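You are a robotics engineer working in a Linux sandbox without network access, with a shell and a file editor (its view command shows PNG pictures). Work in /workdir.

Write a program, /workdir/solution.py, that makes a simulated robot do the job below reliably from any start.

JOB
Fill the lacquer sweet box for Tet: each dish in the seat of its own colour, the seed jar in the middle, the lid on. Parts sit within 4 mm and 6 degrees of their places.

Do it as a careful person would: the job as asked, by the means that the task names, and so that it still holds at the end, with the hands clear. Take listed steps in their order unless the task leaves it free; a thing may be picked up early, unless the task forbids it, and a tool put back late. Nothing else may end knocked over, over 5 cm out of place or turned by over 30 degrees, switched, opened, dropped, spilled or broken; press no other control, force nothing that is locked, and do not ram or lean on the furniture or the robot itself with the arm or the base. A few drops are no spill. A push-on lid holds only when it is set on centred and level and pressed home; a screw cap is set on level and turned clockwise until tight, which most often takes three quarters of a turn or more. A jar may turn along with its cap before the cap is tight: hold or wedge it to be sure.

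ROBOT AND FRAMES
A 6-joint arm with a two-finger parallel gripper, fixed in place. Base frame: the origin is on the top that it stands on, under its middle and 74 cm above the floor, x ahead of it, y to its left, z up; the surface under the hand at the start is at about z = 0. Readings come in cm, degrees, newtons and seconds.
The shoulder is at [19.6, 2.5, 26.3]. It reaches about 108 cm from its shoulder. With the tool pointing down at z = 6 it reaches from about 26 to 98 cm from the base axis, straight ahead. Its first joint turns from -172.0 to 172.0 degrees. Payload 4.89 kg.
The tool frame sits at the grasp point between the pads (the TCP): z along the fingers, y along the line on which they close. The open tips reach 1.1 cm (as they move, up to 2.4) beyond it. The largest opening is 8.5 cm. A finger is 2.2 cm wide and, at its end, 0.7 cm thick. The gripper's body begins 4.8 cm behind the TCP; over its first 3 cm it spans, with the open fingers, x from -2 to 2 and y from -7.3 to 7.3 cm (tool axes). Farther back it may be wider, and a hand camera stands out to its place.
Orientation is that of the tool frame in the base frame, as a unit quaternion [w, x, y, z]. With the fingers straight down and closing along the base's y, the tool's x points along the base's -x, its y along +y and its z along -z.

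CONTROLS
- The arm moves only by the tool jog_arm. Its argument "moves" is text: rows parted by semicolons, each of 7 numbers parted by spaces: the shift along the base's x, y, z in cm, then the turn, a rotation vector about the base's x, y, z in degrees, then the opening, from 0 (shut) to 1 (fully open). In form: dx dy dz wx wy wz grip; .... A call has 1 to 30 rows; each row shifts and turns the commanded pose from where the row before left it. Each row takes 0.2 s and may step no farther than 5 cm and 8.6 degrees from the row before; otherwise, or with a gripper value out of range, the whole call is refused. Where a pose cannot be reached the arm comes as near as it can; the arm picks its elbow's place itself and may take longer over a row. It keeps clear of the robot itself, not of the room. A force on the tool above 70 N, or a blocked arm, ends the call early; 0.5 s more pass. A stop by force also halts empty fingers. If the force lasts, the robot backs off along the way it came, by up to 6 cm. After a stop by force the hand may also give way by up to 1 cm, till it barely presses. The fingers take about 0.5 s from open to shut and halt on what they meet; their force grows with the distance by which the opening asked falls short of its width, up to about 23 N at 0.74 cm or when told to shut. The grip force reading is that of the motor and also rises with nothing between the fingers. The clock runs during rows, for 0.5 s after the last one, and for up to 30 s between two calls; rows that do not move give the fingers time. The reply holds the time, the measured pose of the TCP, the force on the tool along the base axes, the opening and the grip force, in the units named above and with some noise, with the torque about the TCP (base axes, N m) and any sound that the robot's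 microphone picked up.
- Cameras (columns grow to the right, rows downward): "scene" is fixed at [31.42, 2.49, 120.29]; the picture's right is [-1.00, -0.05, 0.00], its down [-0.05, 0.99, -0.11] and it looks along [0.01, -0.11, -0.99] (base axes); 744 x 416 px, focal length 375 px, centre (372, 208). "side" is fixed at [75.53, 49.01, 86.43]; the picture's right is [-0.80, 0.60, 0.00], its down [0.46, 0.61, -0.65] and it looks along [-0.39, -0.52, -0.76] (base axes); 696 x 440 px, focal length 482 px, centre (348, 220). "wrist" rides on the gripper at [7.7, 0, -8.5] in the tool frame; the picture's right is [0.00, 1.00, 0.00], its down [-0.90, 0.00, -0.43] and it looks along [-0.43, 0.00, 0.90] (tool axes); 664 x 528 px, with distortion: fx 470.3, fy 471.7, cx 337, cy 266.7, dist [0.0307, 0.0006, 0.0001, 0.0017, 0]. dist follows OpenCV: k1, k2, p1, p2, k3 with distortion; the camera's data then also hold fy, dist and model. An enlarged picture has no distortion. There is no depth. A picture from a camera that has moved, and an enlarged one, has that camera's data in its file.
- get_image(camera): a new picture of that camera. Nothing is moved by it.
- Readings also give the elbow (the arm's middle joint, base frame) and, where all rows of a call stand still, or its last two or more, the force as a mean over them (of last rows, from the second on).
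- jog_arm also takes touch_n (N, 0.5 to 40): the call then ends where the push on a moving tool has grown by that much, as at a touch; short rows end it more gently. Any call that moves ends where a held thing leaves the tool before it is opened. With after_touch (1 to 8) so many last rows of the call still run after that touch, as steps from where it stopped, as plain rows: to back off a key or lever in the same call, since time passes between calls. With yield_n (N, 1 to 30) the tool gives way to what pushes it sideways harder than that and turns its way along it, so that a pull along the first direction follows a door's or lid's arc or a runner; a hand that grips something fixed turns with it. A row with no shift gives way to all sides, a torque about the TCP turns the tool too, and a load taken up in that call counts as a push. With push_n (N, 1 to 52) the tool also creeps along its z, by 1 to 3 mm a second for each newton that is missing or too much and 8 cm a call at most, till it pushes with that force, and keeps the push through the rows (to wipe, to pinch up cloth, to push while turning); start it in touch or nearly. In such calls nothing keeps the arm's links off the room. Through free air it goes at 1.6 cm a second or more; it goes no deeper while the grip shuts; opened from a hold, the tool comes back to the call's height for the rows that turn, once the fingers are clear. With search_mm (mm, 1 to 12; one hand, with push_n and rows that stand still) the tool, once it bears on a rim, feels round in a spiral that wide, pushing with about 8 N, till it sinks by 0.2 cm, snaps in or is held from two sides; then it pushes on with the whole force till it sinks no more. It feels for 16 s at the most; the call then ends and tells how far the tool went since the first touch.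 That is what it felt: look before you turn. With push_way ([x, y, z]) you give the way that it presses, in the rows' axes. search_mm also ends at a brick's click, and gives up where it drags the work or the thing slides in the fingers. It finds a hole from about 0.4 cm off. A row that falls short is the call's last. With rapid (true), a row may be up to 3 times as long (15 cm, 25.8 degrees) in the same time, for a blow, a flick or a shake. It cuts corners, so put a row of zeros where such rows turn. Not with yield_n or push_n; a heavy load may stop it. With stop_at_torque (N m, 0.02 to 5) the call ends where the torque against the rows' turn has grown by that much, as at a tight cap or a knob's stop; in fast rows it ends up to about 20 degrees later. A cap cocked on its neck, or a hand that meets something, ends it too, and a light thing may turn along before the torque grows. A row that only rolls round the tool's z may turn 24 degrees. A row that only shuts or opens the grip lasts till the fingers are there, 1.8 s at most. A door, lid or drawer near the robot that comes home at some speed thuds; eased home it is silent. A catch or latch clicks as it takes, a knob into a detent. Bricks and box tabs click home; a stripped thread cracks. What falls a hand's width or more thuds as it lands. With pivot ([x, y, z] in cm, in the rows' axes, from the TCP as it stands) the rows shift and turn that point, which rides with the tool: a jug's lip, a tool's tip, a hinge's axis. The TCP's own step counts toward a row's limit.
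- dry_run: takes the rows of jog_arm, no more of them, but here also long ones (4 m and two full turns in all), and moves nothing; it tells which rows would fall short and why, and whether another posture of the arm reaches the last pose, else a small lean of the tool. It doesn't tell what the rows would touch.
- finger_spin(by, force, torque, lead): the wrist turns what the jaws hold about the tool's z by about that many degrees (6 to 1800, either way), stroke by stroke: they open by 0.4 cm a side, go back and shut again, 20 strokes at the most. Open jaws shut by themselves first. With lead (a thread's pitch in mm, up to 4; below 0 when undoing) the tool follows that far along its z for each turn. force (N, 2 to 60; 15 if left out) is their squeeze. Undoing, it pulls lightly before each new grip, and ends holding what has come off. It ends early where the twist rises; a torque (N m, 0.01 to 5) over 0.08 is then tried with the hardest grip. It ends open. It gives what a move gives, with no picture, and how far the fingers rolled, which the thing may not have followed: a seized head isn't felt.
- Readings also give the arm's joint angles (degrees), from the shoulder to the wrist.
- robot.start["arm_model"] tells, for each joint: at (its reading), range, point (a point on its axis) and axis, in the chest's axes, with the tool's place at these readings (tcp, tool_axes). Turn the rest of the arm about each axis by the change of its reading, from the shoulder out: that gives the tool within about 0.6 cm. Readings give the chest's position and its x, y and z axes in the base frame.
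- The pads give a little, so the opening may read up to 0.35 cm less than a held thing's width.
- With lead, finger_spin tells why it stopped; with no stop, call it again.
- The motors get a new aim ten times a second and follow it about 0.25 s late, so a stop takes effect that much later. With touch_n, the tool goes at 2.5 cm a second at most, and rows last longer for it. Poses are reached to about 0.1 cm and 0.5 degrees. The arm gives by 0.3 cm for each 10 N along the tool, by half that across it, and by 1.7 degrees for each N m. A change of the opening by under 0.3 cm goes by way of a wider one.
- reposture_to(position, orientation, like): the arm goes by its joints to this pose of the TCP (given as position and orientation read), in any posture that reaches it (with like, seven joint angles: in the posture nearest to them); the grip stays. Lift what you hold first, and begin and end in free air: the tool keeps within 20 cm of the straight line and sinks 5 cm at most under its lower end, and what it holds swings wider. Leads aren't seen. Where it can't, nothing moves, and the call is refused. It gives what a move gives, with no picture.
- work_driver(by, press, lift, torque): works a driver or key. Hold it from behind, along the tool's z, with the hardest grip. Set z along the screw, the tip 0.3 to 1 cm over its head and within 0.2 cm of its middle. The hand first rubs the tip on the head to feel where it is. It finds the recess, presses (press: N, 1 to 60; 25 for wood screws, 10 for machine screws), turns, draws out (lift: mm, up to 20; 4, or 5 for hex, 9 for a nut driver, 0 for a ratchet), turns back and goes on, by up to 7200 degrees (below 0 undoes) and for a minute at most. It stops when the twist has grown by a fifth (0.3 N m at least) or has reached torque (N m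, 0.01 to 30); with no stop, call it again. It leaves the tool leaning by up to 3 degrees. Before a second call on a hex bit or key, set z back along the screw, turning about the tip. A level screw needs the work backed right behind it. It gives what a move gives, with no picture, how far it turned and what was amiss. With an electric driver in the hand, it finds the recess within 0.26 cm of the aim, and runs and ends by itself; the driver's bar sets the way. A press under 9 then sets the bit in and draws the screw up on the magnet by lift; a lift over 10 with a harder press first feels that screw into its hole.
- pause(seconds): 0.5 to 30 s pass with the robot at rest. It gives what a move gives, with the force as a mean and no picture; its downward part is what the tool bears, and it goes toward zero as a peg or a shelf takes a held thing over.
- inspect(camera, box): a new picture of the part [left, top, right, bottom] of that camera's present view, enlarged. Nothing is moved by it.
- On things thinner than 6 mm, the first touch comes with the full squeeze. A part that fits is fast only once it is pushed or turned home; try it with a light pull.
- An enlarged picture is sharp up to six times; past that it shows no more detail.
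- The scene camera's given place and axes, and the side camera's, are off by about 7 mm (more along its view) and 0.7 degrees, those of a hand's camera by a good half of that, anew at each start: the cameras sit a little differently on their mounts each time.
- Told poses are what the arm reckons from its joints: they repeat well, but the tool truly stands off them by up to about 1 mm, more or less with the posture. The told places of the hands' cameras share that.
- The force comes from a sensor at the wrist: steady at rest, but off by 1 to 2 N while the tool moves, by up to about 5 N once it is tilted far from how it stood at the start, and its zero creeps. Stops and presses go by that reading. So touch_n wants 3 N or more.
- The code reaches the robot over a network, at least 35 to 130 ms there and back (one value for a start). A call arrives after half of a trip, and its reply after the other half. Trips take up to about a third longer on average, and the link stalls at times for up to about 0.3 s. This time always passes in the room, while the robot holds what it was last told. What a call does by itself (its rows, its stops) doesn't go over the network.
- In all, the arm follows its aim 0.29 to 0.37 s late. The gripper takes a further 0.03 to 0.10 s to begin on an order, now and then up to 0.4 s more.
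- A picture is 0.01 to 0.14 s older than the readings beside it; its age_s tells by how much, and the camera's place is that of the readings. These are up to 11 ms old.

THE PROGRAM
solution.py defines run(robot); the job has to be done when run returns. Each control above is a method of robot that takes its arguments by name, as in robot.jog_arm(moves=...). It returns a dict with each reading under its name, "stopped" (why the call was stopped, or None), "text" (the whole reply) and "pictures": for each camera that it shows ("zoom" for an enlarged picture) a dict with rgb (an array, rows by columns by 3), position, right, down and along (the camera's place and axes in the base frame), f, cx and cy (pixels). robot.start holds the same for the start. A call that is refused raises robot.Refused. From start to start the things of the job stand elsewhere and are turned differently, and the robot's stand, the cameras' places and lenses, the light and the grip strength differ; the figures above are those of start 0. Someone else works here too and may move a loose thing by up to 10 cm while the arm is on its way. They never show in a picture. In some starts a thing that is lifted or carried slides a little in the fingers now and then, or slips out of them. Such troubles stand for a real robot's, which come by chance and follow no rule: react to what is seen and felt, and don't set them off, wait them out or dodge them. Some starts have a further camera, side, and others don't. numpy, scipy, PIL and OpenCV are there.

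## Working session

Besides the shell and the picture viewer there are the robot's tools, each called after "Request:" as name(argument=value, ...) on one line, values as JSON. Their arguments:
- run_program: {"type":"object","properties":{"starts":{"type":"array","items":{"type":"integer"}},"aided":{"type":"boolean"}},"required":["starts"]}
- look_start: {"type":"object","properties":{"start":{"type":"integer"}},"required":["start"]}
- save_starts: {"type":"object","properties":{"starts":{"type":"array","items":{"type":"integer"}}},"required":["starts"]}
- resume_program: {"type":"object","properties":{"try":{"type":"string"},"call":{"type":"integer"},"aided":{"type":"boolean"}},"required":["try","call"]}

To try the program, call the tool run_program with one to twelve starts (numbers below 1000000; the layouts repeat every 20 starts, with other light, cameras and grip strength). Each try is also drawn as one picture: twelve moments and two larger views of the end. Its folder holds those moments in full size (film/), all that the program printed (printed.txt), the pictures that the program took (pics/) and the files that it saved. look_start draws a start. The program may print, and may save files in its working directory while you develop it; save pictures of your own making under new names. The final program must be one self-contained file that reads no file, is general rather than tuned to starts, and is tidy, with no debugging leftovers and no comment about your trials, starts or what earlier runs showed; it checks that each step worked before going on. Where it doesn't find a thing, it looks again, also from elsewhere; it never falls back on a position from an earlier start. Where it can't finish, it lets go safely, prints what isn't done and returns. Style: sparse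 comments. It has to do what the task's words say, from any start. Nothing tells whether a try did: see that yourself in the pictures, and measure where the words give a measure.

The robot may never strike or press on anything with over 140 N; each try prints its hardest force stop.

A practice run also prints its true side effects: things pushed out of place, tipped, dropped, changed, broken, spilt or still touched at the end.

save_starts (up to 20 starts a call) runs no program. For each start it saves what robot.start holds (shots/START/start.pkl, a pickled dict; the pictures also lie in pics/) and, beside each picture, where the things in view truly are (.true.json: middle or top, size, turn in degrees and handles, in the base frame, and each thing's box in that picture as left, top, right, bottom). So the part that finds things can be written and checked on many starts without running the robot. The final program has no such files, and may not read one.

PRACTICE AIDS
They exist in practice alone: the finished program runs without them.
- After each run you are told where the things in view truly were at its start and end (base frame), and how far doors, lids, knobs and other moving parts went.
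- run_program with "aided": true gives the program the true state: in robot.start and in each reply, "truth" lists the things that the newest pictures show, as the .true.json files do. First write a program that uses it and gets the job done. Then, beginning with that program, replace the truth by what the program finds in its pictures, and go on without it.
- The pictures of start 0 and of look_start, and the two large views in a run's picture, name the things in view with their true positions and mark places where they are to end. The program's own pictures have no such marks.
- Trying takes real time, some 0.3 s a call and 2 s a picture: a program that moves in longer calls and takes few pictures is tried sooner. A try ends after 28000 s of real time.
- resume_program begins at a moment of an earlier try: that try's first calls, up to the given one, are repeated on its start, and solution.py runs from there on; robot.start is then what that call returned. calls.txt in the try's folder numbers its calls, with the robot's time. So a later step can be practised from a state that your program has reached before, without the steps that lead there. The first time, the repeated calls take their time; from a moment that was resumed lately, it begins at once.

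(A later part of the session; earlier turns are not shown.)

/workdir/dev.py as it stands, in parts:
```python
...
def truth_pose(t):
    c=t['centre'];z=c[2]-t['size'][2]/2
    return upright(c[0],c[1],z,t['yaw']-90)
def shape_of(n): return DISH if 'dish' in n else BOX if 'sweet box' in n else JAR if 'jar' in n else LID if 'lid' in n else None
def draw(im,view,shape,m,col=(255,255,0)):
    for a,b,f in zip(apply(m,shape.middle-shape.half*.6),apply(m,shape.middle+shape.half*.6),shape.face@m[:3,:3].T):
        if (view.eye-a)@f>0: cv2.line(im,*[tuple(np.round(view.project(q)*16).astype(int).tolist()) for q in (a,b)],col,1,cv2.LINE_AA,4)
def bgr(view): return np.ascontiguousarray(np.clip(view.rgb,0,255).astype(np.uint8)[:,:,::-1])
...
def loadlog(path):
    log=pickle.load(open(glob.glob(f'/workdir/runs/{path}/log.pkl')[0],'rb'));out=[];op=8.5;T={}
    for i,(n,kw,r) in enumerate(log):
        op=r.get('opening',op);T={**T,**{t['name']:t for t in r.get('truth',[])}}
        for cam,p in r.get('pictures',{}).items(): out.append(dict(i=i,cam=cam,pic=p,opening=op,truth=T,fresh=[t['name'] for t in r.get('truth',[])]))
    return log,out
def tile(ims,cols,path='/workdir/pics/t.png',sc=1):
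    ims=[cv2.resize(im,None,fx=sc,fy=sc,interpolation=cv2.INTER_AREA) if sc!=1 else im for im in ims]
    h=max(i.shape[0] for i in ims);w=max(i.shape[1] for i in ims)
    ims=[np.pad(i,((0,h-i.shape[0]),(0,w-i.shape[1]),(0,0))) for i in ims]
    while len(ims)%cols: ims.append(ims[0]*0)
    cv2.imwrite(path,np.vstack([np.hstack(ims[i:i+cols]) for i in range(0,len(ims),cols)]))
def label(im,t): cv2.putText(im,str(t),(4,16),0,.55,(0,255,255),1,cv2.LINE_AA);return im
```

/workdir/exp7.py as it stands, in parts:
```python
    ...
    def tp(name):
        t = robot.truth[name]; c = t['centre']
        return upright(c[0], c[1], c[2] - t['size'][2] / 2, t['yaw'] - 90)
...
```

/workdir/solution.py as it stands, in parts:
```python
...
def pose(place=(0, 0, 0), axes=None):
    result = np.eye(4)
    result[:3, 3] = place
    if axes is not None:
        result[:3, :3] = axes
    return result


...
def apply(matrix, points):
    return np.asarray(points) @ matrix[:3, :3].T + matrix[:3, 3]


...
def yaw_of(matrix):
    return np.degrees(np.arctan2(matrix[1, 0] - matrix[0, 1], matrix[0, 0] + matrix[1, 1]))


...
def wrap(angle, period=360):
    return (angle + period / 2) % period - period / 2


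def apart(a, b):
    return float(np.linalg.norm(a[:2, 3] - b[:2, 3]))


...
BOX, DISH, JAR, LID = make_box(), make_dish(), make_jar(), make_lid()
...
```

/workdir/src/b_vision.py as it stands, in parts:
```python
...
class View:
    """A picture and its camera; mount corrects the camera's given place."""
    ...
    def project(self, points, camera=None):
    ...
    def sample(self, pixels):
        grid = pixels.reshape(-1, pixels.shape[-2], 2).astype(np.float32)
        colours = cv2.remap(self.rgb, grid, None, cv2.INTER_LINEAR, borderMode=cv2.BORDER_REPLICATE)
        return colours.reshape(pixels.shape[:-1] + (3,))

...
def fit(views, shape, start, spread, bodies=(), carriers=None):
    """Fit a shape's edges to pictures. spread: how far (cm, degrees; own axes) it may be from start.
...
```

Request:
run_program(starts=[0,3,4,8,9,10,13,16,18,21], aided=true)

```text
start 0: the program ran to its end; ended at 77 s after 82 calls; force stops 0; side effects: none; picture: runs/010_start0/film.png
truly, at the start (base frame, cm): lacquer sweet box middle [33.0, -8.0, 1.6], turned 90.0 degrees; blue sweet dish middle [56.5, -59.2, 1.8], turned -116.0 degrees; red sweet dish middle [48.7, -44.9, 1.8], turned -127.0 degrees; white sweet dish middle [52.7, -23.8, 1.8], turned -98.0 degrees; green sweet dish middle [19.8, -32.0, 2.6], turned -14.0 degrees; pink sweet dish middle [17.5, -50.0, 2.6], turned -2.0 degrees; yellow sweet dish middle [32.0, -30.8, 2.6], turned 108.0 degrees; seed jar middle [51.8, 11.6, 2.8], turned 96.0 degrees; lacquer lid middle [31.6, 26.6, 5.4], turned 89.0 degrees; racket charging dock middle [7.0, -64.0, 30.1], turned -180.0 degrees; bamboo board middle [27.5, -40.8, 0.6], turned 85.0 degrees
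truly, at the end (base frame, cm): lacquer sweet box middle [33.0, -8.0, 1.6], turned 90.0 degrees; blue sweet dish middle [56.5, -59.2, 1.8], turned -116.0 degrees; red sweet dish middle [48.7, -44.9, 1.8], turned -127.0 degrees; white sweet dish middle [52.7, -23.8, 1.8], turned -98.0 degrees; green sweet dish middle [19.8, -32.0, 2.6], turned -14.0 degrees; pink sweet dish middle [17.5, -50.0, 2.6], turned -2.0 degrees; yellow sweet dish middle [32.0, -30.8, 2.6], turned 108.0 degrees; seed jar middle [51.8, 11.6, 2.8], turned 96.0 degrees; lacquer lid middle [31.6, 26.6, 5.4], turned 89.0 degrees
True (np.float64(-46.23166864580637), array([-4.  , 13.07, -0.  ])) [35.72 -8.81 22.  ] 0.63 1.0
True (np.float64(-134.90063614122818), array([  0.  , -26.96,  -0.  ])) [37.94 -3.04 15.  ] 0.56 0.93
True (np.float64(51.90334804930488), array([ 17.98, -23.03,  -0.  ])) [ 32.73 -15.7   15.  ] 0.45 0.93
True (np.float64(179.17563773857174), array([-17.21,   2.31,   0.  ])) [ 33.86 -13.59  20.  ] 0.54 1.0
True (np.float64(88.59281837613705), array([10.84, 32.97,  0.  ])) [36.98  1.08 20.  ] 0.63 1.0
cal [ 0.05 -0.09  0.    0.    0.    0.55] [ 0.05 -0.11 -0.69  0.26  0.54 -0.35] 0.3508074454225415
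True [  9.37 -36.61  -0.  ] d0.58 d0.54 d0.52 d0.50 d0.49 d0.48 d0.48 j0.45 j0.44 l0.75
True [  5.   -35.11   0.  ] d0.58 d0.51 d0.49 d0.48 d0.47 d0.47 d0.46 j0.85 j0.50 l0.59 l0.28
True [  0.68 -23.63   0.  ] d0.88 d0.46 d0.44 d0.44 d0.43 d0.43 d0.43 j0.59 j0.41
True [ -5.49 -34.82  -0.  ] d0.87 d0.86 d0.77 d0.71 d0.69 d0.54 d0.54 j0.60 j0.58
True [ -2.73 -37.3    0.  ] d0.87 d0.69 d0.54 d0.51 d0.49 d0.48 d0.47 j0.60 j0.53
True [ -6.93 -37.86  -0.  ] d0.57 d0.51 d0.49 d0.49 d0.46 d0.45 d0.45 j0.39 j0.39
real 189 s cpu 16 s

start 3: the program ran to its end; ended at 68 s after 81 calls; force stops 0; side effects: none; picture: runs/010_start3/film.png
truly, at the start (base frame, cm): lacquer sweet box middle [32.4, -47.2, 1.6], turned 89.0 degrees; blue sweet dish middle [50.5, -86.8, 1.8], turned -56.0 degrees; red sweet dish middle [37.0, -83.1, 2.6], turned -91.0 degrees; white sweet dish middle [37.2, -72.6, 2.6], turned 89.0 degrees; green sweet dish middle [25.9, -71.2, 2.6], turned -157.0 degrees; pink sweet dish middle [24.2, -91.0, 2.6], turned -74.0 degrees; yellow sweet dish middle [51.5, -60.3, 1.8], turned 39.0 degrees; seed jar middle [50.1, -48.1, 2.8], turned 11.0 degrees; lacquer lid middle [33.1, -17.8, 5.4], turned -1.0 degrees; bamboo board middle [28.0, -82.9, 0.6], turned 89.0 degrees
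truly, at the end (base frame, cm): lacquer sweet box middle [32.4, -47.2, 1.6], turned 89.0 degrees; blue sweet dish middle [50.5, -86.8, 1.8], turned -56.0 degrees; red sweet dish middle [37.0, -83.1, 2.6], turned -91.0 degrees; white sweet dish middle [37.2, -72.6, 2.6], turned 89.0 degrees; green sweet dish middle [25.9, -71.2, 2.6], turned -157.0 degrees; pink sweet dish middle [24.2, -91.0, 2.6], turned -74.0 degrees; yellow sweet dish middle [51.5, -60.3, 1.8], turned 39.0 degrees; seed jar middle [50.1, -48.1, 2.8], turned 11.0 degrees; lacquer lid middle [33.1, -17.8, 5.4], turned -1.0 degrees
True (np.float64(-75.11915747622314), array([ 0.  ,  5.93, -0.  ])) [ 32.4 -47.2  22. ] 0.59 1.0
True (np.float64(-165.1191574762231), array([  0.  , -26.96,  -0.  ])) [ 39.17 -45.4   15.  ] 0.55 0.93
True (np.float64(14.880842523776897), array([ -0.  , -26.96,   0.  ])) [ 25.63 -49.    15.  ] 0.51 0.93
True (np.float64(154.88084252377686), array([ 0.  , 32.53,  0.  ])) [ 24.25 -43.38  20.  ] 0.57 1.0
True (np.float64(54.880842523776856), array([ 0.  , 32.53, -0.  ])) [ 37.58 -39.84  20.  ] 0.6 1.0
cal [ 0.08 -0.11 -0.03  0.    0.   -0.35] [ 0.02 -0.52 -0.62 -0.15 -0.21  0.04] 0.40964586705057027
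True [  6.63 -35.9   -0.  ] d0.56 d0.55 d0.52 d0.52 d0.50 d0.49 d0.48 j0.43 j0.43 l0.83 l0.31
True [  0.   -36.34   0.  ] d0.88 d0.49 d0.45 d0.44 d0.42 d0.42 j0.87 j0.55
True [  0.   -36.34  -0.  ] d0.87 d0.86 d0.82 d0.75 d0.70 d0.58 d0.56 j0.85 j0.53
True [ -0.   -36.34  -0.  ] d0.87 d0.82 d0.76 d0.74 d0.63 d0.58 d0.56 j0.57 j0.55
True [  0.   -36.34  -0.  ] d0.51 d0.50 d0.49 d0.48 d0.44 d0.43 d0.43 j0.40 j0.34
True [ -6.63 -35.9   -0.  ] d0.62 d0.56 d0.54 d0.52 d0.50 d0.47 d0.47 j0.50 j0.49 l0.67
real 178 s cpu 15 s

start 4: the program ran to its end; ended at 72 s after 82 calls; force stops 0; side effects: none; picture: runs/010_start4/film.png
truly, at the start (base frame, cm): lacquer sweet box middle [33.0, -8.0, 1.6], turned 90.0 degrees; blue sweet dish middle [50.4, -32.3, 1.8], turned -5.0 degrees; red sweet dish middle [49.3, -42.5, 1.8], turned 102.0 degrees; white sweet dish middle [21.7, -30.0, 2.6], turned -6.0 degrees; green sweet dish middle [23.2, -51.3, 2.6], turned 122.0 degrees; pink sweet dish middle [34.0, -39.4, 2.6], turned -171.0 degrees; yellow sweet dish middle [31.2, -29.1, 2.6], turned -92.0 degrees; seed jar middle [18.5, 19.5, 3.6], turned 138.0 degrees; lacquer lid middle [39.3, 27.6, 5.4], turned -10.0 degrees; bamboo board middle [27.3, 25.0, 0.6], turned 78.0 degrees
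truly, at the end (base frame, cm): lacquer sweet box middle [33.0, -8.0, 1.6], turned 90.0 degrees; blue sweet dish middle [50.4, -32.3, 1.8], turned -5.0 degrees; red sweet dish middle [49.3, -42.5, 1.8], turned 102.0 degrees; white sweet dish middle [21.7, -30.0, 2.6], turned -6.0 degrees; green sweet dish middle [23.2, -51.3, 2.6], turned 122.0 degrees; pink sweet dish middle [34.0, -39.4, 2.6], turned -171.0 degrees; yellow sweet dish middle [31.2, -29.1, 2.6], turned -92.0 degrees; seed jar middle [18.5, 19.5, 3.6], turned 138.0 degrees; lacquer lid middle [39.3, 27.6, 5.4], turned -10.0 degrees; bamboo board middle [30.3, -39.6, 0.6], turned 88.0 degrees
True (np.float64(-46.24554389298841), array([-4.  , 13.07,  0.  ])) [35.72 -8.81 22.  ] 0.54 1.0
True (np.float64(-134.91394325260848), array([  0.  , -26.96,  -0.  ])) [37.94 -3.04 15.  ] 0.51 0.93
True (np.float64(51.89176304531694), array([ 17.99, -23.02,   0.  ])) [ 32.73 -15.7   15.  ] 0.49 0.93
True (np.float64(179.16493074873725), array([-17.2,   2.3,  -0. ])) [ 33.86 -13.59  20.  ] 0.51 1.0
True (np.float64(88.5771912097602), array([10.83, 32.97, -0.  ])) [36.98  1.08 20.  ] 0.52 1.0
cal [ 0.15  0.04 -0.03  0.    0.    0.09] [-0.06 -0.27 -0.8   0.25 -1.06  0.03] 0.3824788275962873
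True [  9.37 -36.61   0.  ] d0.58 d0.57 d0.57 d0.51 d0.51 d0.49 d0.49 j0.82 j0.59 l0.76
True [  5.   -35.11  -0.  ] d0.55 d0.50 d0.47 d0.47 d0.45 d0.45 d0.44 j0.51 j0.47 l0.77 l0.28
True [  0.67 -23.62  -0.  ] d0.86 d0.53 d0.50 d0.47 d0.45 d0.45 d0.44 j0.59 j0.46
True [ -5.49 -34.82   0.  ] d0.85 d0.83 d0.82 d0.80 d0.66 d0.60 d0.53 j0.58 j0.57
True [ -2.73 -37.3   -0.  ] d0.86 d0.83 d0.72 d0.60 d0.52 d0.51 d0.48 j0.57 j0.56
True [ -6.93 -37.86  -0.  ] d0.56 d0.53 d0.49 d0.49 d0.49 d0.49 d0.48 j0.73 j0.54
real 190 s cpu 15 s

start 8: the program ran to its end; ended at 71 s after 82 calls; force stops 0; side effects: none; picture: runs/010_start8/film.png
truly, at the start (base frame, cm): lacquer sweet box middle [41.4, -7.5, 1.6], turned -170.0 degrees; blue sweet dish middle [50.4, -50.8, 1.8], turned -38.0 degrees; red sweet dish middle [36.1, -31.5, 2.6], turned 4.0 degrees; white sweet dish middle [52.4, -36.3, 1.8], turned 117.0 degrees; green sweet dish middle [26.5, -50.5, 2.6], turned -99.0 degrees; pink sweet dish middle [28.1, -40.1, 2.6], turned 81.0 degrees; yellow sweet dish middle [19.4, -32.7, 2.6], turned -109.0 degrees; seed jar middle [47.1, 12.6, 2.8], turned 148.0 degrees; lacquer lid middle [29.4, 27.1, 5.4], turned 86.0 degrees; racket charging dock middle [7.0, -64.0, 30.1], turned -180.0 degrees; bamboo board middle [27.6, -40.0, 0.6], turned 81.0 degrees; mosquito racket middle [7.0, -64.0, 50.9], turned 180.0 degrees
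truly, at the end (base frame, cm): lacquer sweet box middle [41.4, -7.5, 1.6], turned -170.0 degrees; blue sweet dish middle [50.4, -50.8, 1.8], turned -38.0 degrees; red sweet dish middle [36.1, -31.5, 2.6], turned 4.0 degrees; white sweet dish middle [52.4, -36.3, 1.8], turned 117.0 degrees; green sweet dish middle [26.5, -50.5, 2.6], turned -99.0 degrees; pink sweet dish middle [28.1, -40.1, 2.6], turned 81.0 degrees; yellow sweet dish middle [19.4, -32.7, 2.6], turned -109.0 degrees; seed jar middle [47.1, 12.6, 2.8], turned 148.0 degrees; lacquer lid middle [29.4, 27.1, 5.4], turned 86.0 degrees
True (np.float64(-33.70270600426399), array([-0.  ,  5.93,  0.  ])) [41.4 -7.5 22. ] 0.52 1.0
True (np.float64(-123.70270600426399), array([  0.  , -26.96,   0.  ])) [45.28 -1.68 15.  ] 0.61 0.93
True (np.float64(56.29729399573603), array([  0.  , -26.96,  -0.  ])) [ 37.52 -13.32  15.  ] 0.57 0.91
True (np.float64(-166.94810771080682), array([-15.43,  16.85,  -0.  ])) [ 38.89 -13.29  20.  ] 0.62 0.99
True (np.float64(96.29729399573601), array([ 0.  , 32.53, -0.  ])) [40.41  1.45 20.  ] 0.62 1.0
cal [-0.25  0.11 -0.05  0.    0.   -0.29] [ 0.13  0.06  0.72 -0.35 -0.22  0.1 ] 0.532675669306493
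True [  6.63 -35.9    0.  ] d0.54 d0.50 d0.49 d0.47 d0.47 d0.47 d0.47 j0.85 j0.50 l0.73 l0.29
True [ -0.   -36.34   0.  ] d0.56 d0.55 d0.50 d0.50 d0.49 d0.49 d0.46 j0.88 j0.47 l0.29
True [  1.45 -30.77  -0.  ] d0.45 d0.44 d0.43 d0.43 d0.42 d0.42 d0.42 j0.42 j0.39
True [ -0.87 -36.08  -0.  ] d0.86 d0.79 d0.78 d0.57 d0.54 d0.53 d0.53 j0.61 j0.54
True [ -0.   -36.34  -0.  ] d0.87 d0.80 d0.79 d0.63 d0.59 d0.58 d0.56 j0.58 j0.54
True [ -6.63 -35.9    0.  ] d0.52 d0.51 d0.51 d0.50 d0.48 d0.46 d0.46 j0.40 j0.38
real 174 s cpu 16 s

start 9: the program ran to its end; ended at 69 s after 81 calls; force stops 0; side effects: none; picture: runs/010_start9/film.png
truly, at the start (base frame, cm): lacquer sweet box middle [28.3, 17.3, 1.6], turned 134.0 degrees; blue sweet dish middle [60.2, -4.9, 2.6], turned 152.0 degrees; red sweet dish middle [63.8, 5.6, 1.8], turned 129.0 degrees; white sweet dish middle [55.6, 19.3, 1.8], turned -104.0 degrees; green sweet dish middle [79.6, -2.6, 1.8], turned -17.0 degrees; pink sweet dish middle [52.5, -17.8, 2.6], turned 54.0 degrees; yellow sweet dish middle [39.4, -9.4, 2.6], turned -79.0 degrees; seed jar middle [38.9, 44.3, 2.8], turned 7.0 degrees; lacquer lid middle [3.7, 41.9, 5.4], turned 135.0 degrees; bamboo board middle [5.3, 38.5, 0.6], turned 135.0 degrees
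truly, at the end (base frame, cm): lacquer sweet box middle [28.3, 17.3, 1.6], turned 134.0 degrees; blue sweet dish middle [60.2, -4.9, 2.6], turned 152.0 degrees; red sweet dish middle [63.8, 5.6, 1.8], turned 129.0 degrees; white sweet dish middle [55.6, 19.3, 1.8], turned -104.0 degrees; green sweet dish middle [79.6, -2.6, 1.8], turned -17.0 degrees; pink sweet dish middle [52.5, -17.8, 2.6], turned 54.0 degrees; yellow sweet dish middle [39.4, -9.4, 2.6], turned -79.0 degrees; seed jar middle [38.9, 44.3, 2.8], turned 7.0 degrees; lacquer lid middle [3.7, 41.9, 5.4], turned 135.0 degrees; bamboo board middle [49.0, -6.1, 0.6], turned 138.0 degrees; bamboo board middle [5.3, 38.5, 0.6], turned 135.0 degrees
True (np.float64(8.180141768584951), array([-3.9 , 12.92,  0.  ])) [30.49 19.   22.  ] 0.58 1.0
True (np.float64(-80.52185161733408), array([  0.  , -26.96,  -0.  ])) [27.15 24.2  15.  ] 0.57 0.93
True (np.float64(106.19762128525386), array([ 17.76, -23.09,  -0.  ])) [34.34 12.56 15.  ] 0.42 0.93
True (np.float64(-126.4250735845683), array([-17.16,   2.51,   0.  ])) [33.29 14.7  20.  ] 0.59 1.0
True (np.float64(142.9198787565978), array([10.68, 32.96,  0.  ])) [23.22 25.78 20.  ] 0.59 1.0
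cal [-0.05 -0.16 -0.02  0.    0.    0.96] [-0.07  0.32 -0.44 -0.13  0.16 -0.67] 0.3896931529551969
True [  9.31 -36.59  -0.  ] d0.53 d0.53 d0.53 d0.53 d0.52 d0.51 d0.50 j0.48 j0.44 l0.75
True [  4.94 -35.14   0.  ] d0.60 d0.57 d0.57 d0.55 d0.50 d0.50 d0.50 j0.80 j0.54 l0.78 l0.29
True [  0.7  -23.68   0.  ] d0.83 d0.47 d0.46 d0.46 d0.45 d0.43 d0.43 j0.87 j0.57
   [50] t=54.5 [33.55, 23.86, 31.97] [-1.6, -0.7, 0.0] 8.53 out of reach, approached as far as the arm can: row 11 (row 11: the arm would meet the robot's body; short by 1.7 cm and 4.0 degrees)
False [ -5.45 -34.83  -0.  ] d0.83 d0.78 d0.77 d0.71 d0.53 d0.52 d0.52 j0.65 j0.59
True [ -2.67 -37.27  -0.  ] d0.86 d0.76 d0.61 d0.56 d0.55 d0.50 j0.55 j0.49
True [ -6.93 -37.82   0.  ] d0.55 d0.55 d0.52 d0.51 d0.50 d0.50 d0.49 j0.36 j0.33
real 173 s cpu 16 s

start 10: the program ran to its end; ended at 74 s after 81 calls; force stops 0; side effects: none; picture: runs/010_start10/film.png
truly, at the start (base frame, cm): lacquer sweet box middle [33.0, -3.0, 1.6], turned 90.0 degrees; blue sweet dish middle [50.9, -30.6, 1.8], turned -14.0 degrees; red sweet dish middle [28.9, -41.1, 2.6], turned -35.0 degrees; white sweet dish middle [37.2, -29.5, 2.6], turned 77.0 degrees; green sweet dish middle [46.4, -46.3, 1.8], turned -131.0 degrees; pink sweet dish middle [16.8, -41.7, 2.6], turned 99.0 degrees; yellow sweet dish middle [22.2, -27.2, 2.6], turned 132.0 degrees; seed jar middle [49.2, 3.2, 2.8], turned 172.0 degrees; lacquer lid middle [34.1, 32.0, 5.4], turned 8.0 degrees; bamboo board middle [27.1, -35.7, 0.6], turned 81.0 degrees
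truly, at the end (base frame, cm): lacquer sweet box middle [33.0, -3.0, 1.6], turned 90.0 degrees; blue sweet dish middle [50.9, -30.6, 1.8], turned -14.0 degrees; red sweet dish middle [28.9, -41.1, 2.6], turned -35.0 degrees; white sweet dish middle [37.2, -29.5, 2.6], turned 77.0 degrees; green sweet dish middle [46.4, -46.3, 1.8], turned -131.0 degrees; pink sweet dish middle [16.8, -41.7, 2.6], turned 99.0 degrees; yellow sweet dish middle [22.2, -27.2, 2.6], turned 132.0 degrees; seed jar middle [49.2, 3.2, 2.8], turned 172.0 degrees; lacquer lid middle [34.1, 32.0, 5.4], turned 8.0 degrees
True (np.float64(-37.6832197326651), array([-5.63, 15.43,  0.  ])) [36.81 -3.42 22.  ] 0.68 1.0
True (np.float64(-125.8185596744445), array([  0.  , -26.96,  -0.  ])) [37.1   2.68 15.  ] 0.65 0.93
True (np.float64(62.28367945293373), array([ 21.44, -22.06,  -0.  ])) [ 34.99 -10.98  15.  ] 0.5 0.89
True (np.float64(-172.03851255451886), array([-17.89,  -0.87,   0.  ])) [35.81 -8.49 20.  ] 0.64 1.0
True (np.float64(98.47604962688098), array([13.32, 33.22, -0.  ])) [36.23  6.86 20.  ] 0.72 1.0
cal [-0.17 -0.15 -0.06  0.    0.   -0.1 ] [-0.27  0.02  0.42 -0.23  0.31 -0.08] 0.3600393021411703
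True [ 10.33 -36.79  -0.  ] d0.50 d0.50 d0.49 d0.49 d0.47 d0.47 d0.47 j0.45 j0.43 l0.74
True [  5.85 -34.67   0.  ] d0.59 d0.57 d0.52 d0.48 d0.47 d0.47 d0.47 j0.90 j0.53 l0.77 l0.28
True [  0.23 -22.7   -0.  ] d0.46 d0.46 d0.46 d0.43 d0.43 d0.42 d0.42 j0.38
True [ -6.01 -34.56   0.  ] d0.86 d0.86 d0.83 d0.78 d0.71 d0.64 d0.57 j0.62 j0.57
True [ -3.61 -37.66   0.  ] d0.88 d0.85 d0.75 d0.69 d0.59 d0.57 d0.52 j0.61 j0.52
True [ -6.95 -38.52  -0.  ] d0.56 d0.52 d0.50 d0.48 d0.48 d0.46 d0.46 j0.49 j0.37
real 195 s cpu 15 s

start 13: the program ran to its end; ended at 72 s after 82 calls; force stops 0; side effects: none; picture: runs/010_start13/film.png
truly, at the start (base frame, cm): lacquer sweet box middle [39.8, -7.5, 1.6], turned 90.0 degrees; blue sweet dish middle [40.0, -50.0, 2.6], turned 90.0 degrees; red sweet dish middle [40.0, -39.5, 2.6], turned -90.0 degrees; white sweet dish middle [57.1, -18.0, 1.8], turned -8.0 degrees; green sweet dish middle [52.0, -44.3, 1.8], turned 48.0 degrees; pink sweet dish middle [25.3, -48.0, 2.6], turned -150.0 degrees; yellow sweet dish middle [25.8, -28.2, 2.6], turned 79.0 degrees; seed jar middle [56.5, 1.4, 2.8], turned -150.0 degrees; lacquer lid middle [32.7, 27.4, 5.4], turned 89.0 degrees; bamboo board middle [31.5, 23.9, 0.6], turned 89.0 degrees
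truly, at the end (base frame, cm): lacquer sweet box middle [39.8, -7.5, 1.6], turned 90.0 degrees; blue sweet dish middle [40.0, -50.0, 2.6], turned 90.0 degrees; red sweet dish middle [40.0, -39.5, 2.6], turned -90.0 degrees; white sweet dish middle [57.1, -18.0, 1.8], turned -8.0 degrees; green sweet dish middle [52.0, -44.3, 1.8], turned 48.0 degrees; pink sweet dish middle [25.3, -48.0, 2.6], turned -150.0 degrees; yellow sweet dish middle [25.8, -28.2, 2.6], turned 79.0 degrees; seed jar middle [56.5, 1.4, 2.8], turned -150.0 degrees; lacquer lid middle [32.7, 27.4, 5.4], turned 89.0 degrees
True (np.float64(-35.309785058283644), array([0.  , 5.93, 0.  ])) [39.8 -7.5 22. ] 0.49 0.99
True (np.float64(-125.30978505828362), array([ -0.  , -26.96,  -0.  ])) [43.85 -1.79 15.  ] 0.57 0.93
True (np.float64(54.690214941716384), array([  0.  , -26.96,  -0.  ])) [ 35.75 -13.21  15.  ] 0.55 0.93
True (np.float64(-169.13877383098162), array([-15.33,  14.84,   0.  ])) [ 37.68 -13.01  20.  ] 0.5 1.0
True (np.float64(94.69021494171639), array([ 0.  , 32.53, -0.  ])) [39.06  1.47 20.  ] 0.56 1.0
cal [ 0.08 -0.01 -0.06  0.    0.   -0.31] [-0.12 -0.32  0.68 -0.41 -0.75  0.2 ] 0.5628569946060163
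True [  6.63 -35.9    0.  ] d0.58 d0.50 d0.49 d0.49 d0.49 d0.47 d0.47 j0.45 j0.45 l0.75
True [ -0.   -36.34  -0.  ] d0.57 d0.55 d0.53 d0.51 d0.49 d0.48 d0.47 j0.87 j0.53 l0.49 l0.28
True [  1.55 -29.64   0.  ] d0.88 d0.48 d0.48 d0.47 d0.47 d0.43 d0.43 j0.88 j0.56
True [ -1.48 -35.91  -0.  ] d0.84 d0.75 d0.75 d0.65 d0.62 d0.60 d0.59 j0.51 j0.50
True [  0.   -36.34   0.  ] d0.88 d0.77 d0.75 d0.62 d0.59 d0.55 d0.54 j0.61 j0.50
True [ -6.63 -35.9    0.  ] d0.55 d0.55 d0.49 d0.47 d0.47 d0.46 d0.44 j0.37 j0.37
real 186 s cpu 16 s

start 16: the program ran to its end; ended at 71 s after 82 calls; force stops 0; side effects: none; picture: runs/010_start16/film.png
truly, at the start (base frame, cm): lacquer sweet box middle [33.0, -8.0, 1.6], turned 90.0 degrees; blue sweet dish middle [53.2, -54.7, 1.8], turned 10.0 degrees; red sweet dish middle [40.0, -39.5, 2.6], turned -90.0 degrees; white sweet dish middle [23.4, -32.7, 2.6], turned 76.0 degrees; green sweet dish middle [28.7, -48.5, 2.6], turned -80.0 degrees; pink sweet dish middle [49.7, -38.7, 1.8], turned 37.0 degrees; yellow sweet dish middle [48.7, -25.2, 1.9], turned -168.0 degrees; seed jar middle [49.2, -1.9, 2.8], turned -71.0 degrees; lacquer lid middle [32.2, 26.0, 5.4], turned 91.0 degrees; bamboo board middle [31.0, 22.5, 0.6], turned 91.0 degrees
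truly, at the end (base frame, cm): lacquer sweet box middle [33.0, -8.0, 1.6], turned 90.0 degrees; blue sweet dish middle [53.2, -54.7, 1.8], turned 10.0 degrees; red sweet dish middle [40.0, -39.5, 2.6], turned -90.0 degrees; white sweet dish middle [23.4, -32.7, 2.6], turned 76.0 degrees; green sweet dish middle [28.7, -48.5, 2.6], turned -80.0 degrees; pink sweet dish middle [49.7, -38.7, 1.8], turned 37.0 degrees; yellow sweet dish middle [48.7, -25.2, 1.9], turned -168.0 degrees; seed jar middle [49.2, -1.9, 2.8], turned -71.0 degrees; lacquer lid middle [32.2, 26.0, 5.4], turned 91.0 degrees; bamboo board middle [31.0, -39.5, 0.6], turned 90.0 degrees; bamboo board middle [31.0, 22.5, 0.6], turned 91.0 degrees
True (np.float64(-46.24204529786557), array([-4.  , 13.07, -0.  ])) [35.72 -8.81 22.  ] 0.62 1.0
True (np.float64(-134.91058790402712), array([  0.  , -26.96,  -0.  ])) [37.94 -3.04 15.  ] 0.65 0.93
True (np.float64(51.89468422872572), array([ 17.99, -23.02,  -0.  ])) [ 32.73 -15.7   15.  ] 0.48 0.92
True (np.float64(179.16763032289205), array([-17.2,   2.3,  -0. ])) [ 33.86 -13.59  20.  ] 0.57 1.0
True (np.float64(88.58113155664962), array([10.84, 32.97,  0.  ])) [36.98  1.08 20.  ] 0.7 1.0
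cal [ 0.    0.15 -0.01  0.    0.   -0.23] [ 0.06  0.2   0.04 -0.09 -0.12 -0.13] 0.3365948291542736
True [  9.37 -36.61   0.  ] d0.58 d0.55 d0.54 d0.53 d0.50 d0.50 d0.50 j0.46 j0.44 l0.76
True [  5.   -35.11  -0.  ] d0.63 d0.50 d0.48 d0.48 d0.48 d0.48 d0.46 j0.88 j0.49 l0.57 l0.28
True [  0.67 -23.62  -0.  ] d0.82 d0.47 d0.46 d0.46 d0.45 d0.45 d0.44 j0.60 j0.41
True [ -5.49 -34.82   0.  ] d0.89 d0.86 d0.81 d0.78 d0.68 d0.67 d0.61 j0.60 j0.53
True [ -2.73 -37.3    0.  ] d0.86 d0.74 d0.57 d0.53 d0.50 d0.49 d0.48 j0.52 j0.52
True [ -6.93 -37.86   0.  ] d0.57 d0.52 d0.52 d0.51 d0.50 d0.48 d0.48 j0.45 j0.38
real 182 s cpu 15 s

start 18: the program ran to its end; ended at 76 s after 81 calls; force stops 0; side effects: none; picture: runs/010_start18/film.png
truly, at the start (base frame, cm): lacquer sweet box middle [38.7, -9.5, 1.6], turned -5.0 degrees; blue sweet dish middle [26.8, -27.9, 2.6], turned -177.0 degrees; red sweet dish middle [31.6, -38.2, 2.6], turned 102.0 degrees; white sweet dish middle [21.0, -43.3, 2.6], turned 58.0 degrees; green sweet dish middle [32.6, -61.1, 1.8], turned 4.0 degrees; pink sweet dish middle [50.3, -49.1, 1.8], turned -55.0 degrees; yellow sweet dish middle [51.3, -37.2, 1.8], turned -153.0 degrees; seed jar middle [57.7, 2.8, 2.8], turned 21.0 degrees; lacquer lid middle [29.9, 25.9, 5.4], turned 87.0 degrees; bamboo board middle [31.0, -39.5, 0.6], turned 90.0 degrees
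truly, at the end (base frame, cm): lacquer sweet box middle [38.7, -9.5, 1.6], turned -5.0 degrees; blue sweet dish middle [26.8, -27.9, 2.6], turned -177.0 degrees; red sweet dish middle [31.6, -38.2, 2.6], turned 102.0 degrees; white sweet dish middle [21.0, -43.3, 2.6], turned 58.0 degrees; green sweet dish middle [32.6, -61.1, 1.8], turned 4.0 degrees; pink sweet dish middle [50.3, -49.1, 1.8], turned -55.0 degrees; yellow sweet dish middle [51.3, -37.2, 1.8], turned -153.0 degrees; seed jar middle [57.7, 2.8, 2.8], turned 21.0 degrees; lacquer lid middle [29.9, 25.9, 5.4], turned 87.0 degrees; bamboo board middle [31.0, -39.5, 0.6], turned 90.0 degrees
True (np.float64(-39.38561234831691), array([0.  , 5.93, 0.  ])) [38.7 -9.5 22. ] 0.47 1.0
True (np.float64(-129.3856123483169), array([  0.  , -26.96,   0.  ])) [43.14 -4.09 15.  ] 0.54 0.89
True (np.float64(50.614387651683074), array([  0.  , -26.96,   0.  ])) [ 34.26 -14.91  15.  ] 0.55 0.89
True (np.float64(-173.4075197772137), array([-15.28,  14.15,  -0.  ])) [ 36.39 -14.78  20.  ] 0.51 1.0
True (np.float64(90.61438765168313), array([ 0.  , 32.53, -0.  ])) [38.6 -0.5 20. ] 0.54 1.0
cal [ 0.19 -0.03 -0.02  0.    0.    0.1 ] [ 0.09 -0.39 -0.25 -0.23  0.15  0.  ] 0.5676897523227853
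True [  6.63 -35.9   -0.  ] d0.55 d0.50 d0.49 d0.48 d0.47 d0.47 d0.46 j0.47 j0.46 l0.75
True [ -0.   -36.34   0.  ] d0.48 d0.47 d0.47 d0.47 d0.45 d0.45 d0.44 j0.85 j0.52 l0.29
True [  1.58 -29.21  -0.  ] d0.54 d0.48 d0.46 d0.45 d0.45 d0.45 d0.44 j0.87 j0.48
True [ -1.88 -35.83   0.  ] d0.84 d0.80 d0.79 d0.74 d0.62 d0.59 d0.52 j0.60 j0.56
True [  0.   -36.34   0.  ] d0.84 d0.83 d0.76 d0.66 d0.52 d0.52 d0.51 j0.58 j0.54
True [ -6.63 -35.9   -0.  ] d0.53 d0.49 d0.48 d0.48 d0.47 d0.46 d0.45 j0.42 j0.36
real 190 s cpu 15 s

start 21: the program ran to its end; ended at 77 s after 82 calls; force stops 0; side effects: none; picture: runs/010_start21/film.png
truly, at the start (base frame, cm): lacquer sweet box middle [33.0, -8.0, 1.6], turned 90.0 degrees; blue sweet dish middle [51.5, -49.1, 1.8], turned 168.0 degrees; red sweet dish middle [52.2, -38.6, 1.8], turned 178.0 degrees; white sweet dish middle [55.0, -23.3, 1.8], turned 110.0 degrees; green sweet dish middle [21.2, -53.4, 2.6], turned -129.0 degrees; pink sweet dish middle [18.0, -39.8, 2.6], turned -163.0 degrees; yellow sweet dish middle [28.2, -33.0, 2.6], turned -92.0 degrees; seed jar middle [48.1, -1.0, 2.8], turned 8.0 degrees; lacquer lid middle [31.3, 27.0, 5.4], turned 83.0 degrees
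truly, at the end (base frame, cm): lacquer sweet box middle [33.0, -8.0, 1.6], turned 90.0 degrees; blue sweet dish middle [51.5, -49.1, 1.8], turned 168.0 degrees; red sweet dish middle [52.2, -38.6, 1.8], turned 178.0 degrees; white sweet dish middle [55.0, -23.3, 1.8], turned 110.0 degrees; green sweet dish middle [21.2, -53.4, 2.6], turned -129.0 degrees; pink sweet dish middle [18.0, -39.8, 2.6], turned -163.0 degrees; yellow sweet dish middle [28.2, -33.0, 2.6], turned -92.0 degrees; seed jar middle [48.1, -1.0, 2.8], turned 8.0 degrees; lacquer lid middle [31.3, 27.0, 5.4], turned 83.0 degrees
True (np.float64(-46.25565757436505), array([-4.  , 13.07, -0.  ])) [35.72 -8.81 22.  ] 0.53 1.0
True (np.float64(-134.92364286547), array([  0.  , -26.96,   0.  ])) [37.94 -3.04 15.  ] 0.55 0.93
True (np.float64(51.8833182892241), array([ 17.99, -23.02,   0.  ])) [ 32.73 -15.7   15.  ] 0.47 0.93
True (np.float64(179.15712745533477), array([-17.19,   2.3 ,  -0.  ])) [ 33.86 -13.59  20.  ] 0.53 1.0
True (np.float64(88.56580047626095), array([10.83, 32.97, -0.  ])) [36.98  1.08 20.  ] 0.53 1.0
cal [-0.12 -0.08 -0.08  0.    0.    0.3 ] [ 0.02 -0.31 -0.2   0.03  0.04 -0.49] 0.3634584582913415
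True [  9.37 -36.61   0.  ] d0.57 d0.50 d0.50 d0.49 d0.49 d0.47 d0.47 j0.47 j0.46 l0.74
True [  5.   -35.11  -0.  ] d0.50 d0.49 d0.48 d0.47 d0.46 d0.46 d0.46 j0.88 j0.51 l0.51 l0.29
True [  0.67 -23.62   0.  ] d0.85 d0.81 d0.49 d0.48 d0.45 d0.45 d0.45 j0.52 j0.52
True [ -5.48 -34.82   0.  ] d0.85 d0.85 d0.85 d0.72 d0.61 d0.55 d0.54 j0.58 j0.51
True [ -2.73 -37.3    0.  ] d0.85 d0.64 d0.60 d0.50 d0.50 d0.49 d0.47 j0.53 j0.50
True [ -6.93 -37.86   0.  ] d0.55 d0.51 d0.50 d0.50 d0.50 d0.48 d0.46 j0.45 j0.35
real 204 s cpu 16 s
```

```bash
cd /workdir && cat > t8.py <<'E'
from dev import *
def texture(view,m):
    g=np.array([[(x,y,3.2) for y in np.linspace(-1.6,1.6,9)] for x in np.linspace(-1.2,1.6,8)])
    c=np.sqrt(view.sample(view.project(apply(m,g)))+8)
    return np.median(np.linalg.norm(c[1:,1:]-c[:-1,:-1],axis=-1))
def one(s):
    log=pickle.load(open(f'runs/010_start{s}/log.pkl','rb'));T={}
    for n,kw,r in log: T.update({t['name']:t for t in r.get('truth',[])})
    rows=[]
    for i,(n,kw,r) in enumerate(log):
        if n=='get_image': full=r['pictures']['wrist'];fi=i
        if 'cand' not in r: continue
        name,score,guess,mount,box=r['cand'];shape=dict(dish=DISH,jar=JAR,lid=LID)[name]
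        v=View(r['pictures']['zoom'],mount,8.5);w=View(full,mount,8.5)
        near=min((t for t in T.values() if shape_of(t['name']) is shape),key=lambda t:apart(truth_pose(t),guess));tp=truth_pose(near)
        dy=wrap(yaw_of(guess)-yaw_of(tp),shape.period) if shape.period else 0
        true=apart(tp,guess)<2 and abs(dy)<15
        if score<.45: continue
        sp=(.4,.4,.3,1,1,3*(shape.period>0))
        f=fit([v],shape,guess,sp);g=fit([w],shape,guess,sp)
        rows.append(dict(s=s,i=i,fi=fi,shape=name,score=score,true=true,name=near['name'],d=apart(tp,guess),dy=dy,sup=f.support,seen=f.seen,sup0=g.support,err=apart(f.pose,tp),err0=apart(g.pose,tp),z=f.pose[2,3]-tp[2,3],z0=g.pose[2,3]-tp[2,3],tex=texture(v,f.pose),tex0=texture(w,g.pose),pose=f.pose,pose0=g.pose,r=apart(tp,box)))
    return rows
if __name__=='__main__':
    from multiprocessing import Pool
    rows=sum(Pool(2).map(one,(0,3,4,8,9,10,13,16,18,21)),[])
    pickle.dump(rows,open('pics/survey.pkl','wb'))
    for sh in ('dish','jar','lid'):
        R=[r for r in rows if r['shape']==sh]
        for tr in (True,False):
            Q=[r for r in R if r['true']==tr]
            print(sh,tr,len(Q))
            if Q:
              for k in ('score','sup','sup0','seen','err','err0','z','z0','tex','tex0'): print('    ',k,np.percentile([r[k] for r in Q],[0,5,25,50,75,95,100]))
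    for s in (0,3,4,8,9,10,13,16,18,21):
        b={}
        for r in rows:
            if r['s']==s and r['true']: b[r['name']]=max(b.get(r['name'],(0,0)),(round(r['sup'],2),round(r['score'],2)))
        print(s,len(b),sorted((v,k.split()[0]) for k,v in b.items())[:3])
E
OMP_NUM_THREADS=1 OPENBLAS_NUM_THREADS=1 python3 t8.py
```

```text
dish True 96
     score [0.49 0.54 0.7  0.79 0.85 0.88 0.89]
     sup [0.54 0.61 0.83 0.9  0.95 0.98 0.99]
     sup0 [0.57 0.65 0.81 0.9  0.97 0.99 0.99]
     seen [0.64 1.   1.   1.   1.   1.   1.  ]
     err [0.02 0.09 0.31 0.53 0.67 0.98 1.87]
     err0 [0.03 0.27 0.41 0.58 0.81 1.14 1.89]
     z [-0.41 -0.37 -0.29 -0.2   0.1   0.4   0.51]
     z0 [-0.67 -0.57 -0.45 -0.37  0.16  0.35  0.44]
     tex [0.59 0.95 1.78 2.58 3.55 4.45 4.89]
     tex0 [0.67 0.82 1.43 1.69 2.24 3.59 4.56]
dish False 281
     score [0.45 0.46 0.47 0.5  0.53 0.59 0.7 ]
     sup [0.03 0.1  0.23 0.36 0.46 0.62 0.79]
     sup0 [0.15 0.28 0.41 0.48 0.57 0.7  0.86]
     seen [0.67 1.   1.   1.   1.   1.   1.  ]
     err [ 0.75  3.13 23.87 46.66 64.9  82.36 89.01]
     err0 [ 0.72  3.26 23.87 46.54 64.82 82.27 89.02]
     z [-0.81 -0.52 -0.4  -0.19  0.38  0.61  1.13]
     z0 [-0.9  -0.53 -0.41 -0.29  0.36  0.51  1.02]
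     tex [0.05 0.1  0.21 0.33 0.47 1.29 4.46]
     tex0 [0.04 0.08 0.17 0.28 0.53 1.27 3.32]
jar True 26
     score [0.47 0.48 0.53 0.83 0.87 0.88 0.9 ]
     sup [0.55 0.57 0.59 0.64 0.69 0.73 0.75]
     sup0 [0.32 0.4  0.49 0.62 0.69 0.71 0.72]
     seen [1. 1. 1. 1. 1. 1. 1.]
     err [0.1  0.13 0.15 0.19 0.21 0.28 0.29]
     err0 [0.07 0.1  0.26 0.42 0.57 1.09 1.19]
     z [-0.23 -0.22 -0.13 -0.1  -0.07  0.02  0.2 ]
     z0 [-0.52 -0.32 -0.01  0.11  0.24  0.41  0.47]
     tex [0.22 0.29 0.34 0.65 1.25 2.25 2.53]
     tex0 [0.18 0.35 0.6  1.18 1.5  2.05 2.2 ]
jar False 64
     score [0.45 0.46 0.5  0.54 0.58 0.61 0.65]
     sup [0.05 0.09 0.15 0.21 0.23 0.28 0.34]
     sup0 [0.17 0.22 0.28 0.33 0.41 0.46 0.48]
     seen [1. 1. 1. 1. 1. 1. 1.]
     err [ 6.2  18.99 33.14 41.88 52.3  64.21 76.95]
     err0 [ 6.2  19.22 33.19 41.72 52.16 64.31 76.94]
     z [-0.62 -0.37  0.2   0.38  0.48  0.6   0.77]
     z0 [-0.56 -0.4   0.28  0.37  0.43  0.6   0.86]
     tex [0.12 0.21 0.42 0.97 1.51 3.19 4.99]
     tex0 [0.11 0.17 0.54 1.09 1.66 2.54 3.39]
lid True 18
     score [0.49 0.5  0.68 0.75 0.76 0.78 0.83]
     sup [0.27 0.27 0.29 0.37 0.44 0.48 0.5 ]
     sup0 [0.1  0.13 0.23 0.26 0.33 0.37 0.41]
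     seen [0.65 0.7  0.89 0.96 0.96 0.97 0.97]
     err [0.12 0.13 0.19 0.27 0.33 0.59 0.59]
     err0 [0.16 0.17 0.25 0.32 0.36 0.68 0.9 ]
     z [-0.39 -0.36 -0.31 -0.23 -0.21 -0.17 -0.16]
     z0 [-0.48 -0.48 -0.4  -0.31 -0.27 -0.23 -0.21]
     tex [0.23 0.28 0.38 0.65 0.81 1.23 1.44]
     tex0 [0.24 0.24 0.51 0.64 0.83 1.29 1.41]
lid False 0
0 7 [((0.45, 0.75), 'lacquer'), ((0.63, 0.85), 'seed'), ((0.81, 0.69), 'green')]
3 8 [((0.48, 0.67), 'lacquer'), ((0.59, 0.85), 'seed'), ((0.84, 0.75), 'red')]
4 8 [((0.29, 0.77), 'lacquer'), ((0.54, 0.6), 'green'), ((0.68, 0.82), 'seed')]
8 8 [((0.5, 0.73), 'lacquer'), ((0.71, 0.88), 'seed'), ((0.79, 0.63), 'green')]
9 8 [((0.4, 0.75), 'lacquer'), ((0.61, 0.71), 'green'), ((0.61, 0.87), 'seed')]
10 8 [((0.48, 0.74), 'lacquer'), ((0.75, 0.9), 'seed'), ((0.81, 0.83), 'blue')]
13 8 [((0.46, 0.75), 'lacquer'), ((0.63, 0.88), 'seed'), ((0.84, 0.75), 'blue')]
16 8 [((0.39, 0.76), 'lacquer'), ((0.6, 0.78), 'blue'), ((0.72, 0.88), 'seed')]
18 8 [((0.27, 0.75), 'lacquer'), ((0.65, 0.48), 'seed'), ((0.78, 0.84), 'yellow')]
21 8 [((0.3, 0.74), 'lacquer'), ((0.63, 0.51), 'seed'), ((0.73, 0.6), 'green')]
```

```bash
cd /workdir && cat > t9.py <<'E'
from dev import *
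rows=pickle.load(open('pics/survey.pkl','rb'))
D=[r for r in rows if r['shape']=='dish']
bad=sorted([r for r in D if not r['true'] and r['sup']>.4 and r['tex']>.6],key=lambda r:-r['sup'])[:12]+sorted([r for r in D if r['true']],key=lambda r:r['sup'])[:12]
ims=[];logs={}
for r in bad:
    log=logs.setdefault(r['s'],None) or pickle.load(open(f"runs/010_start{r['s']}/log.pkl",'rb'));logs[r['s']]=log
    z=log[r['i']][2];v=View(z['pictures']['zoom'],z['cand'][3]);im=bgr(v);draw(im,v,DISH,r['pose'])
    im=cv2.resize(im,(300,260),interpolation=cv2.INTER_AREA)
    ims.append(label(im,'%d %s sc%.2f su%.2f t%.1f d%.0f'%(r['s'],'T' if r['true'] else 'F',r['score'],r['sup'],r['tex'],r['d'])))
tile(ims,6)
log,P=loadlog('010_start0');tile([bgr(View(p['pic'])) for p in P if p['cam']=='wrist'][6:],3,path='pics/t2.png',sc=.8)
E
python3 t9.py
```

```text
(no output)
```

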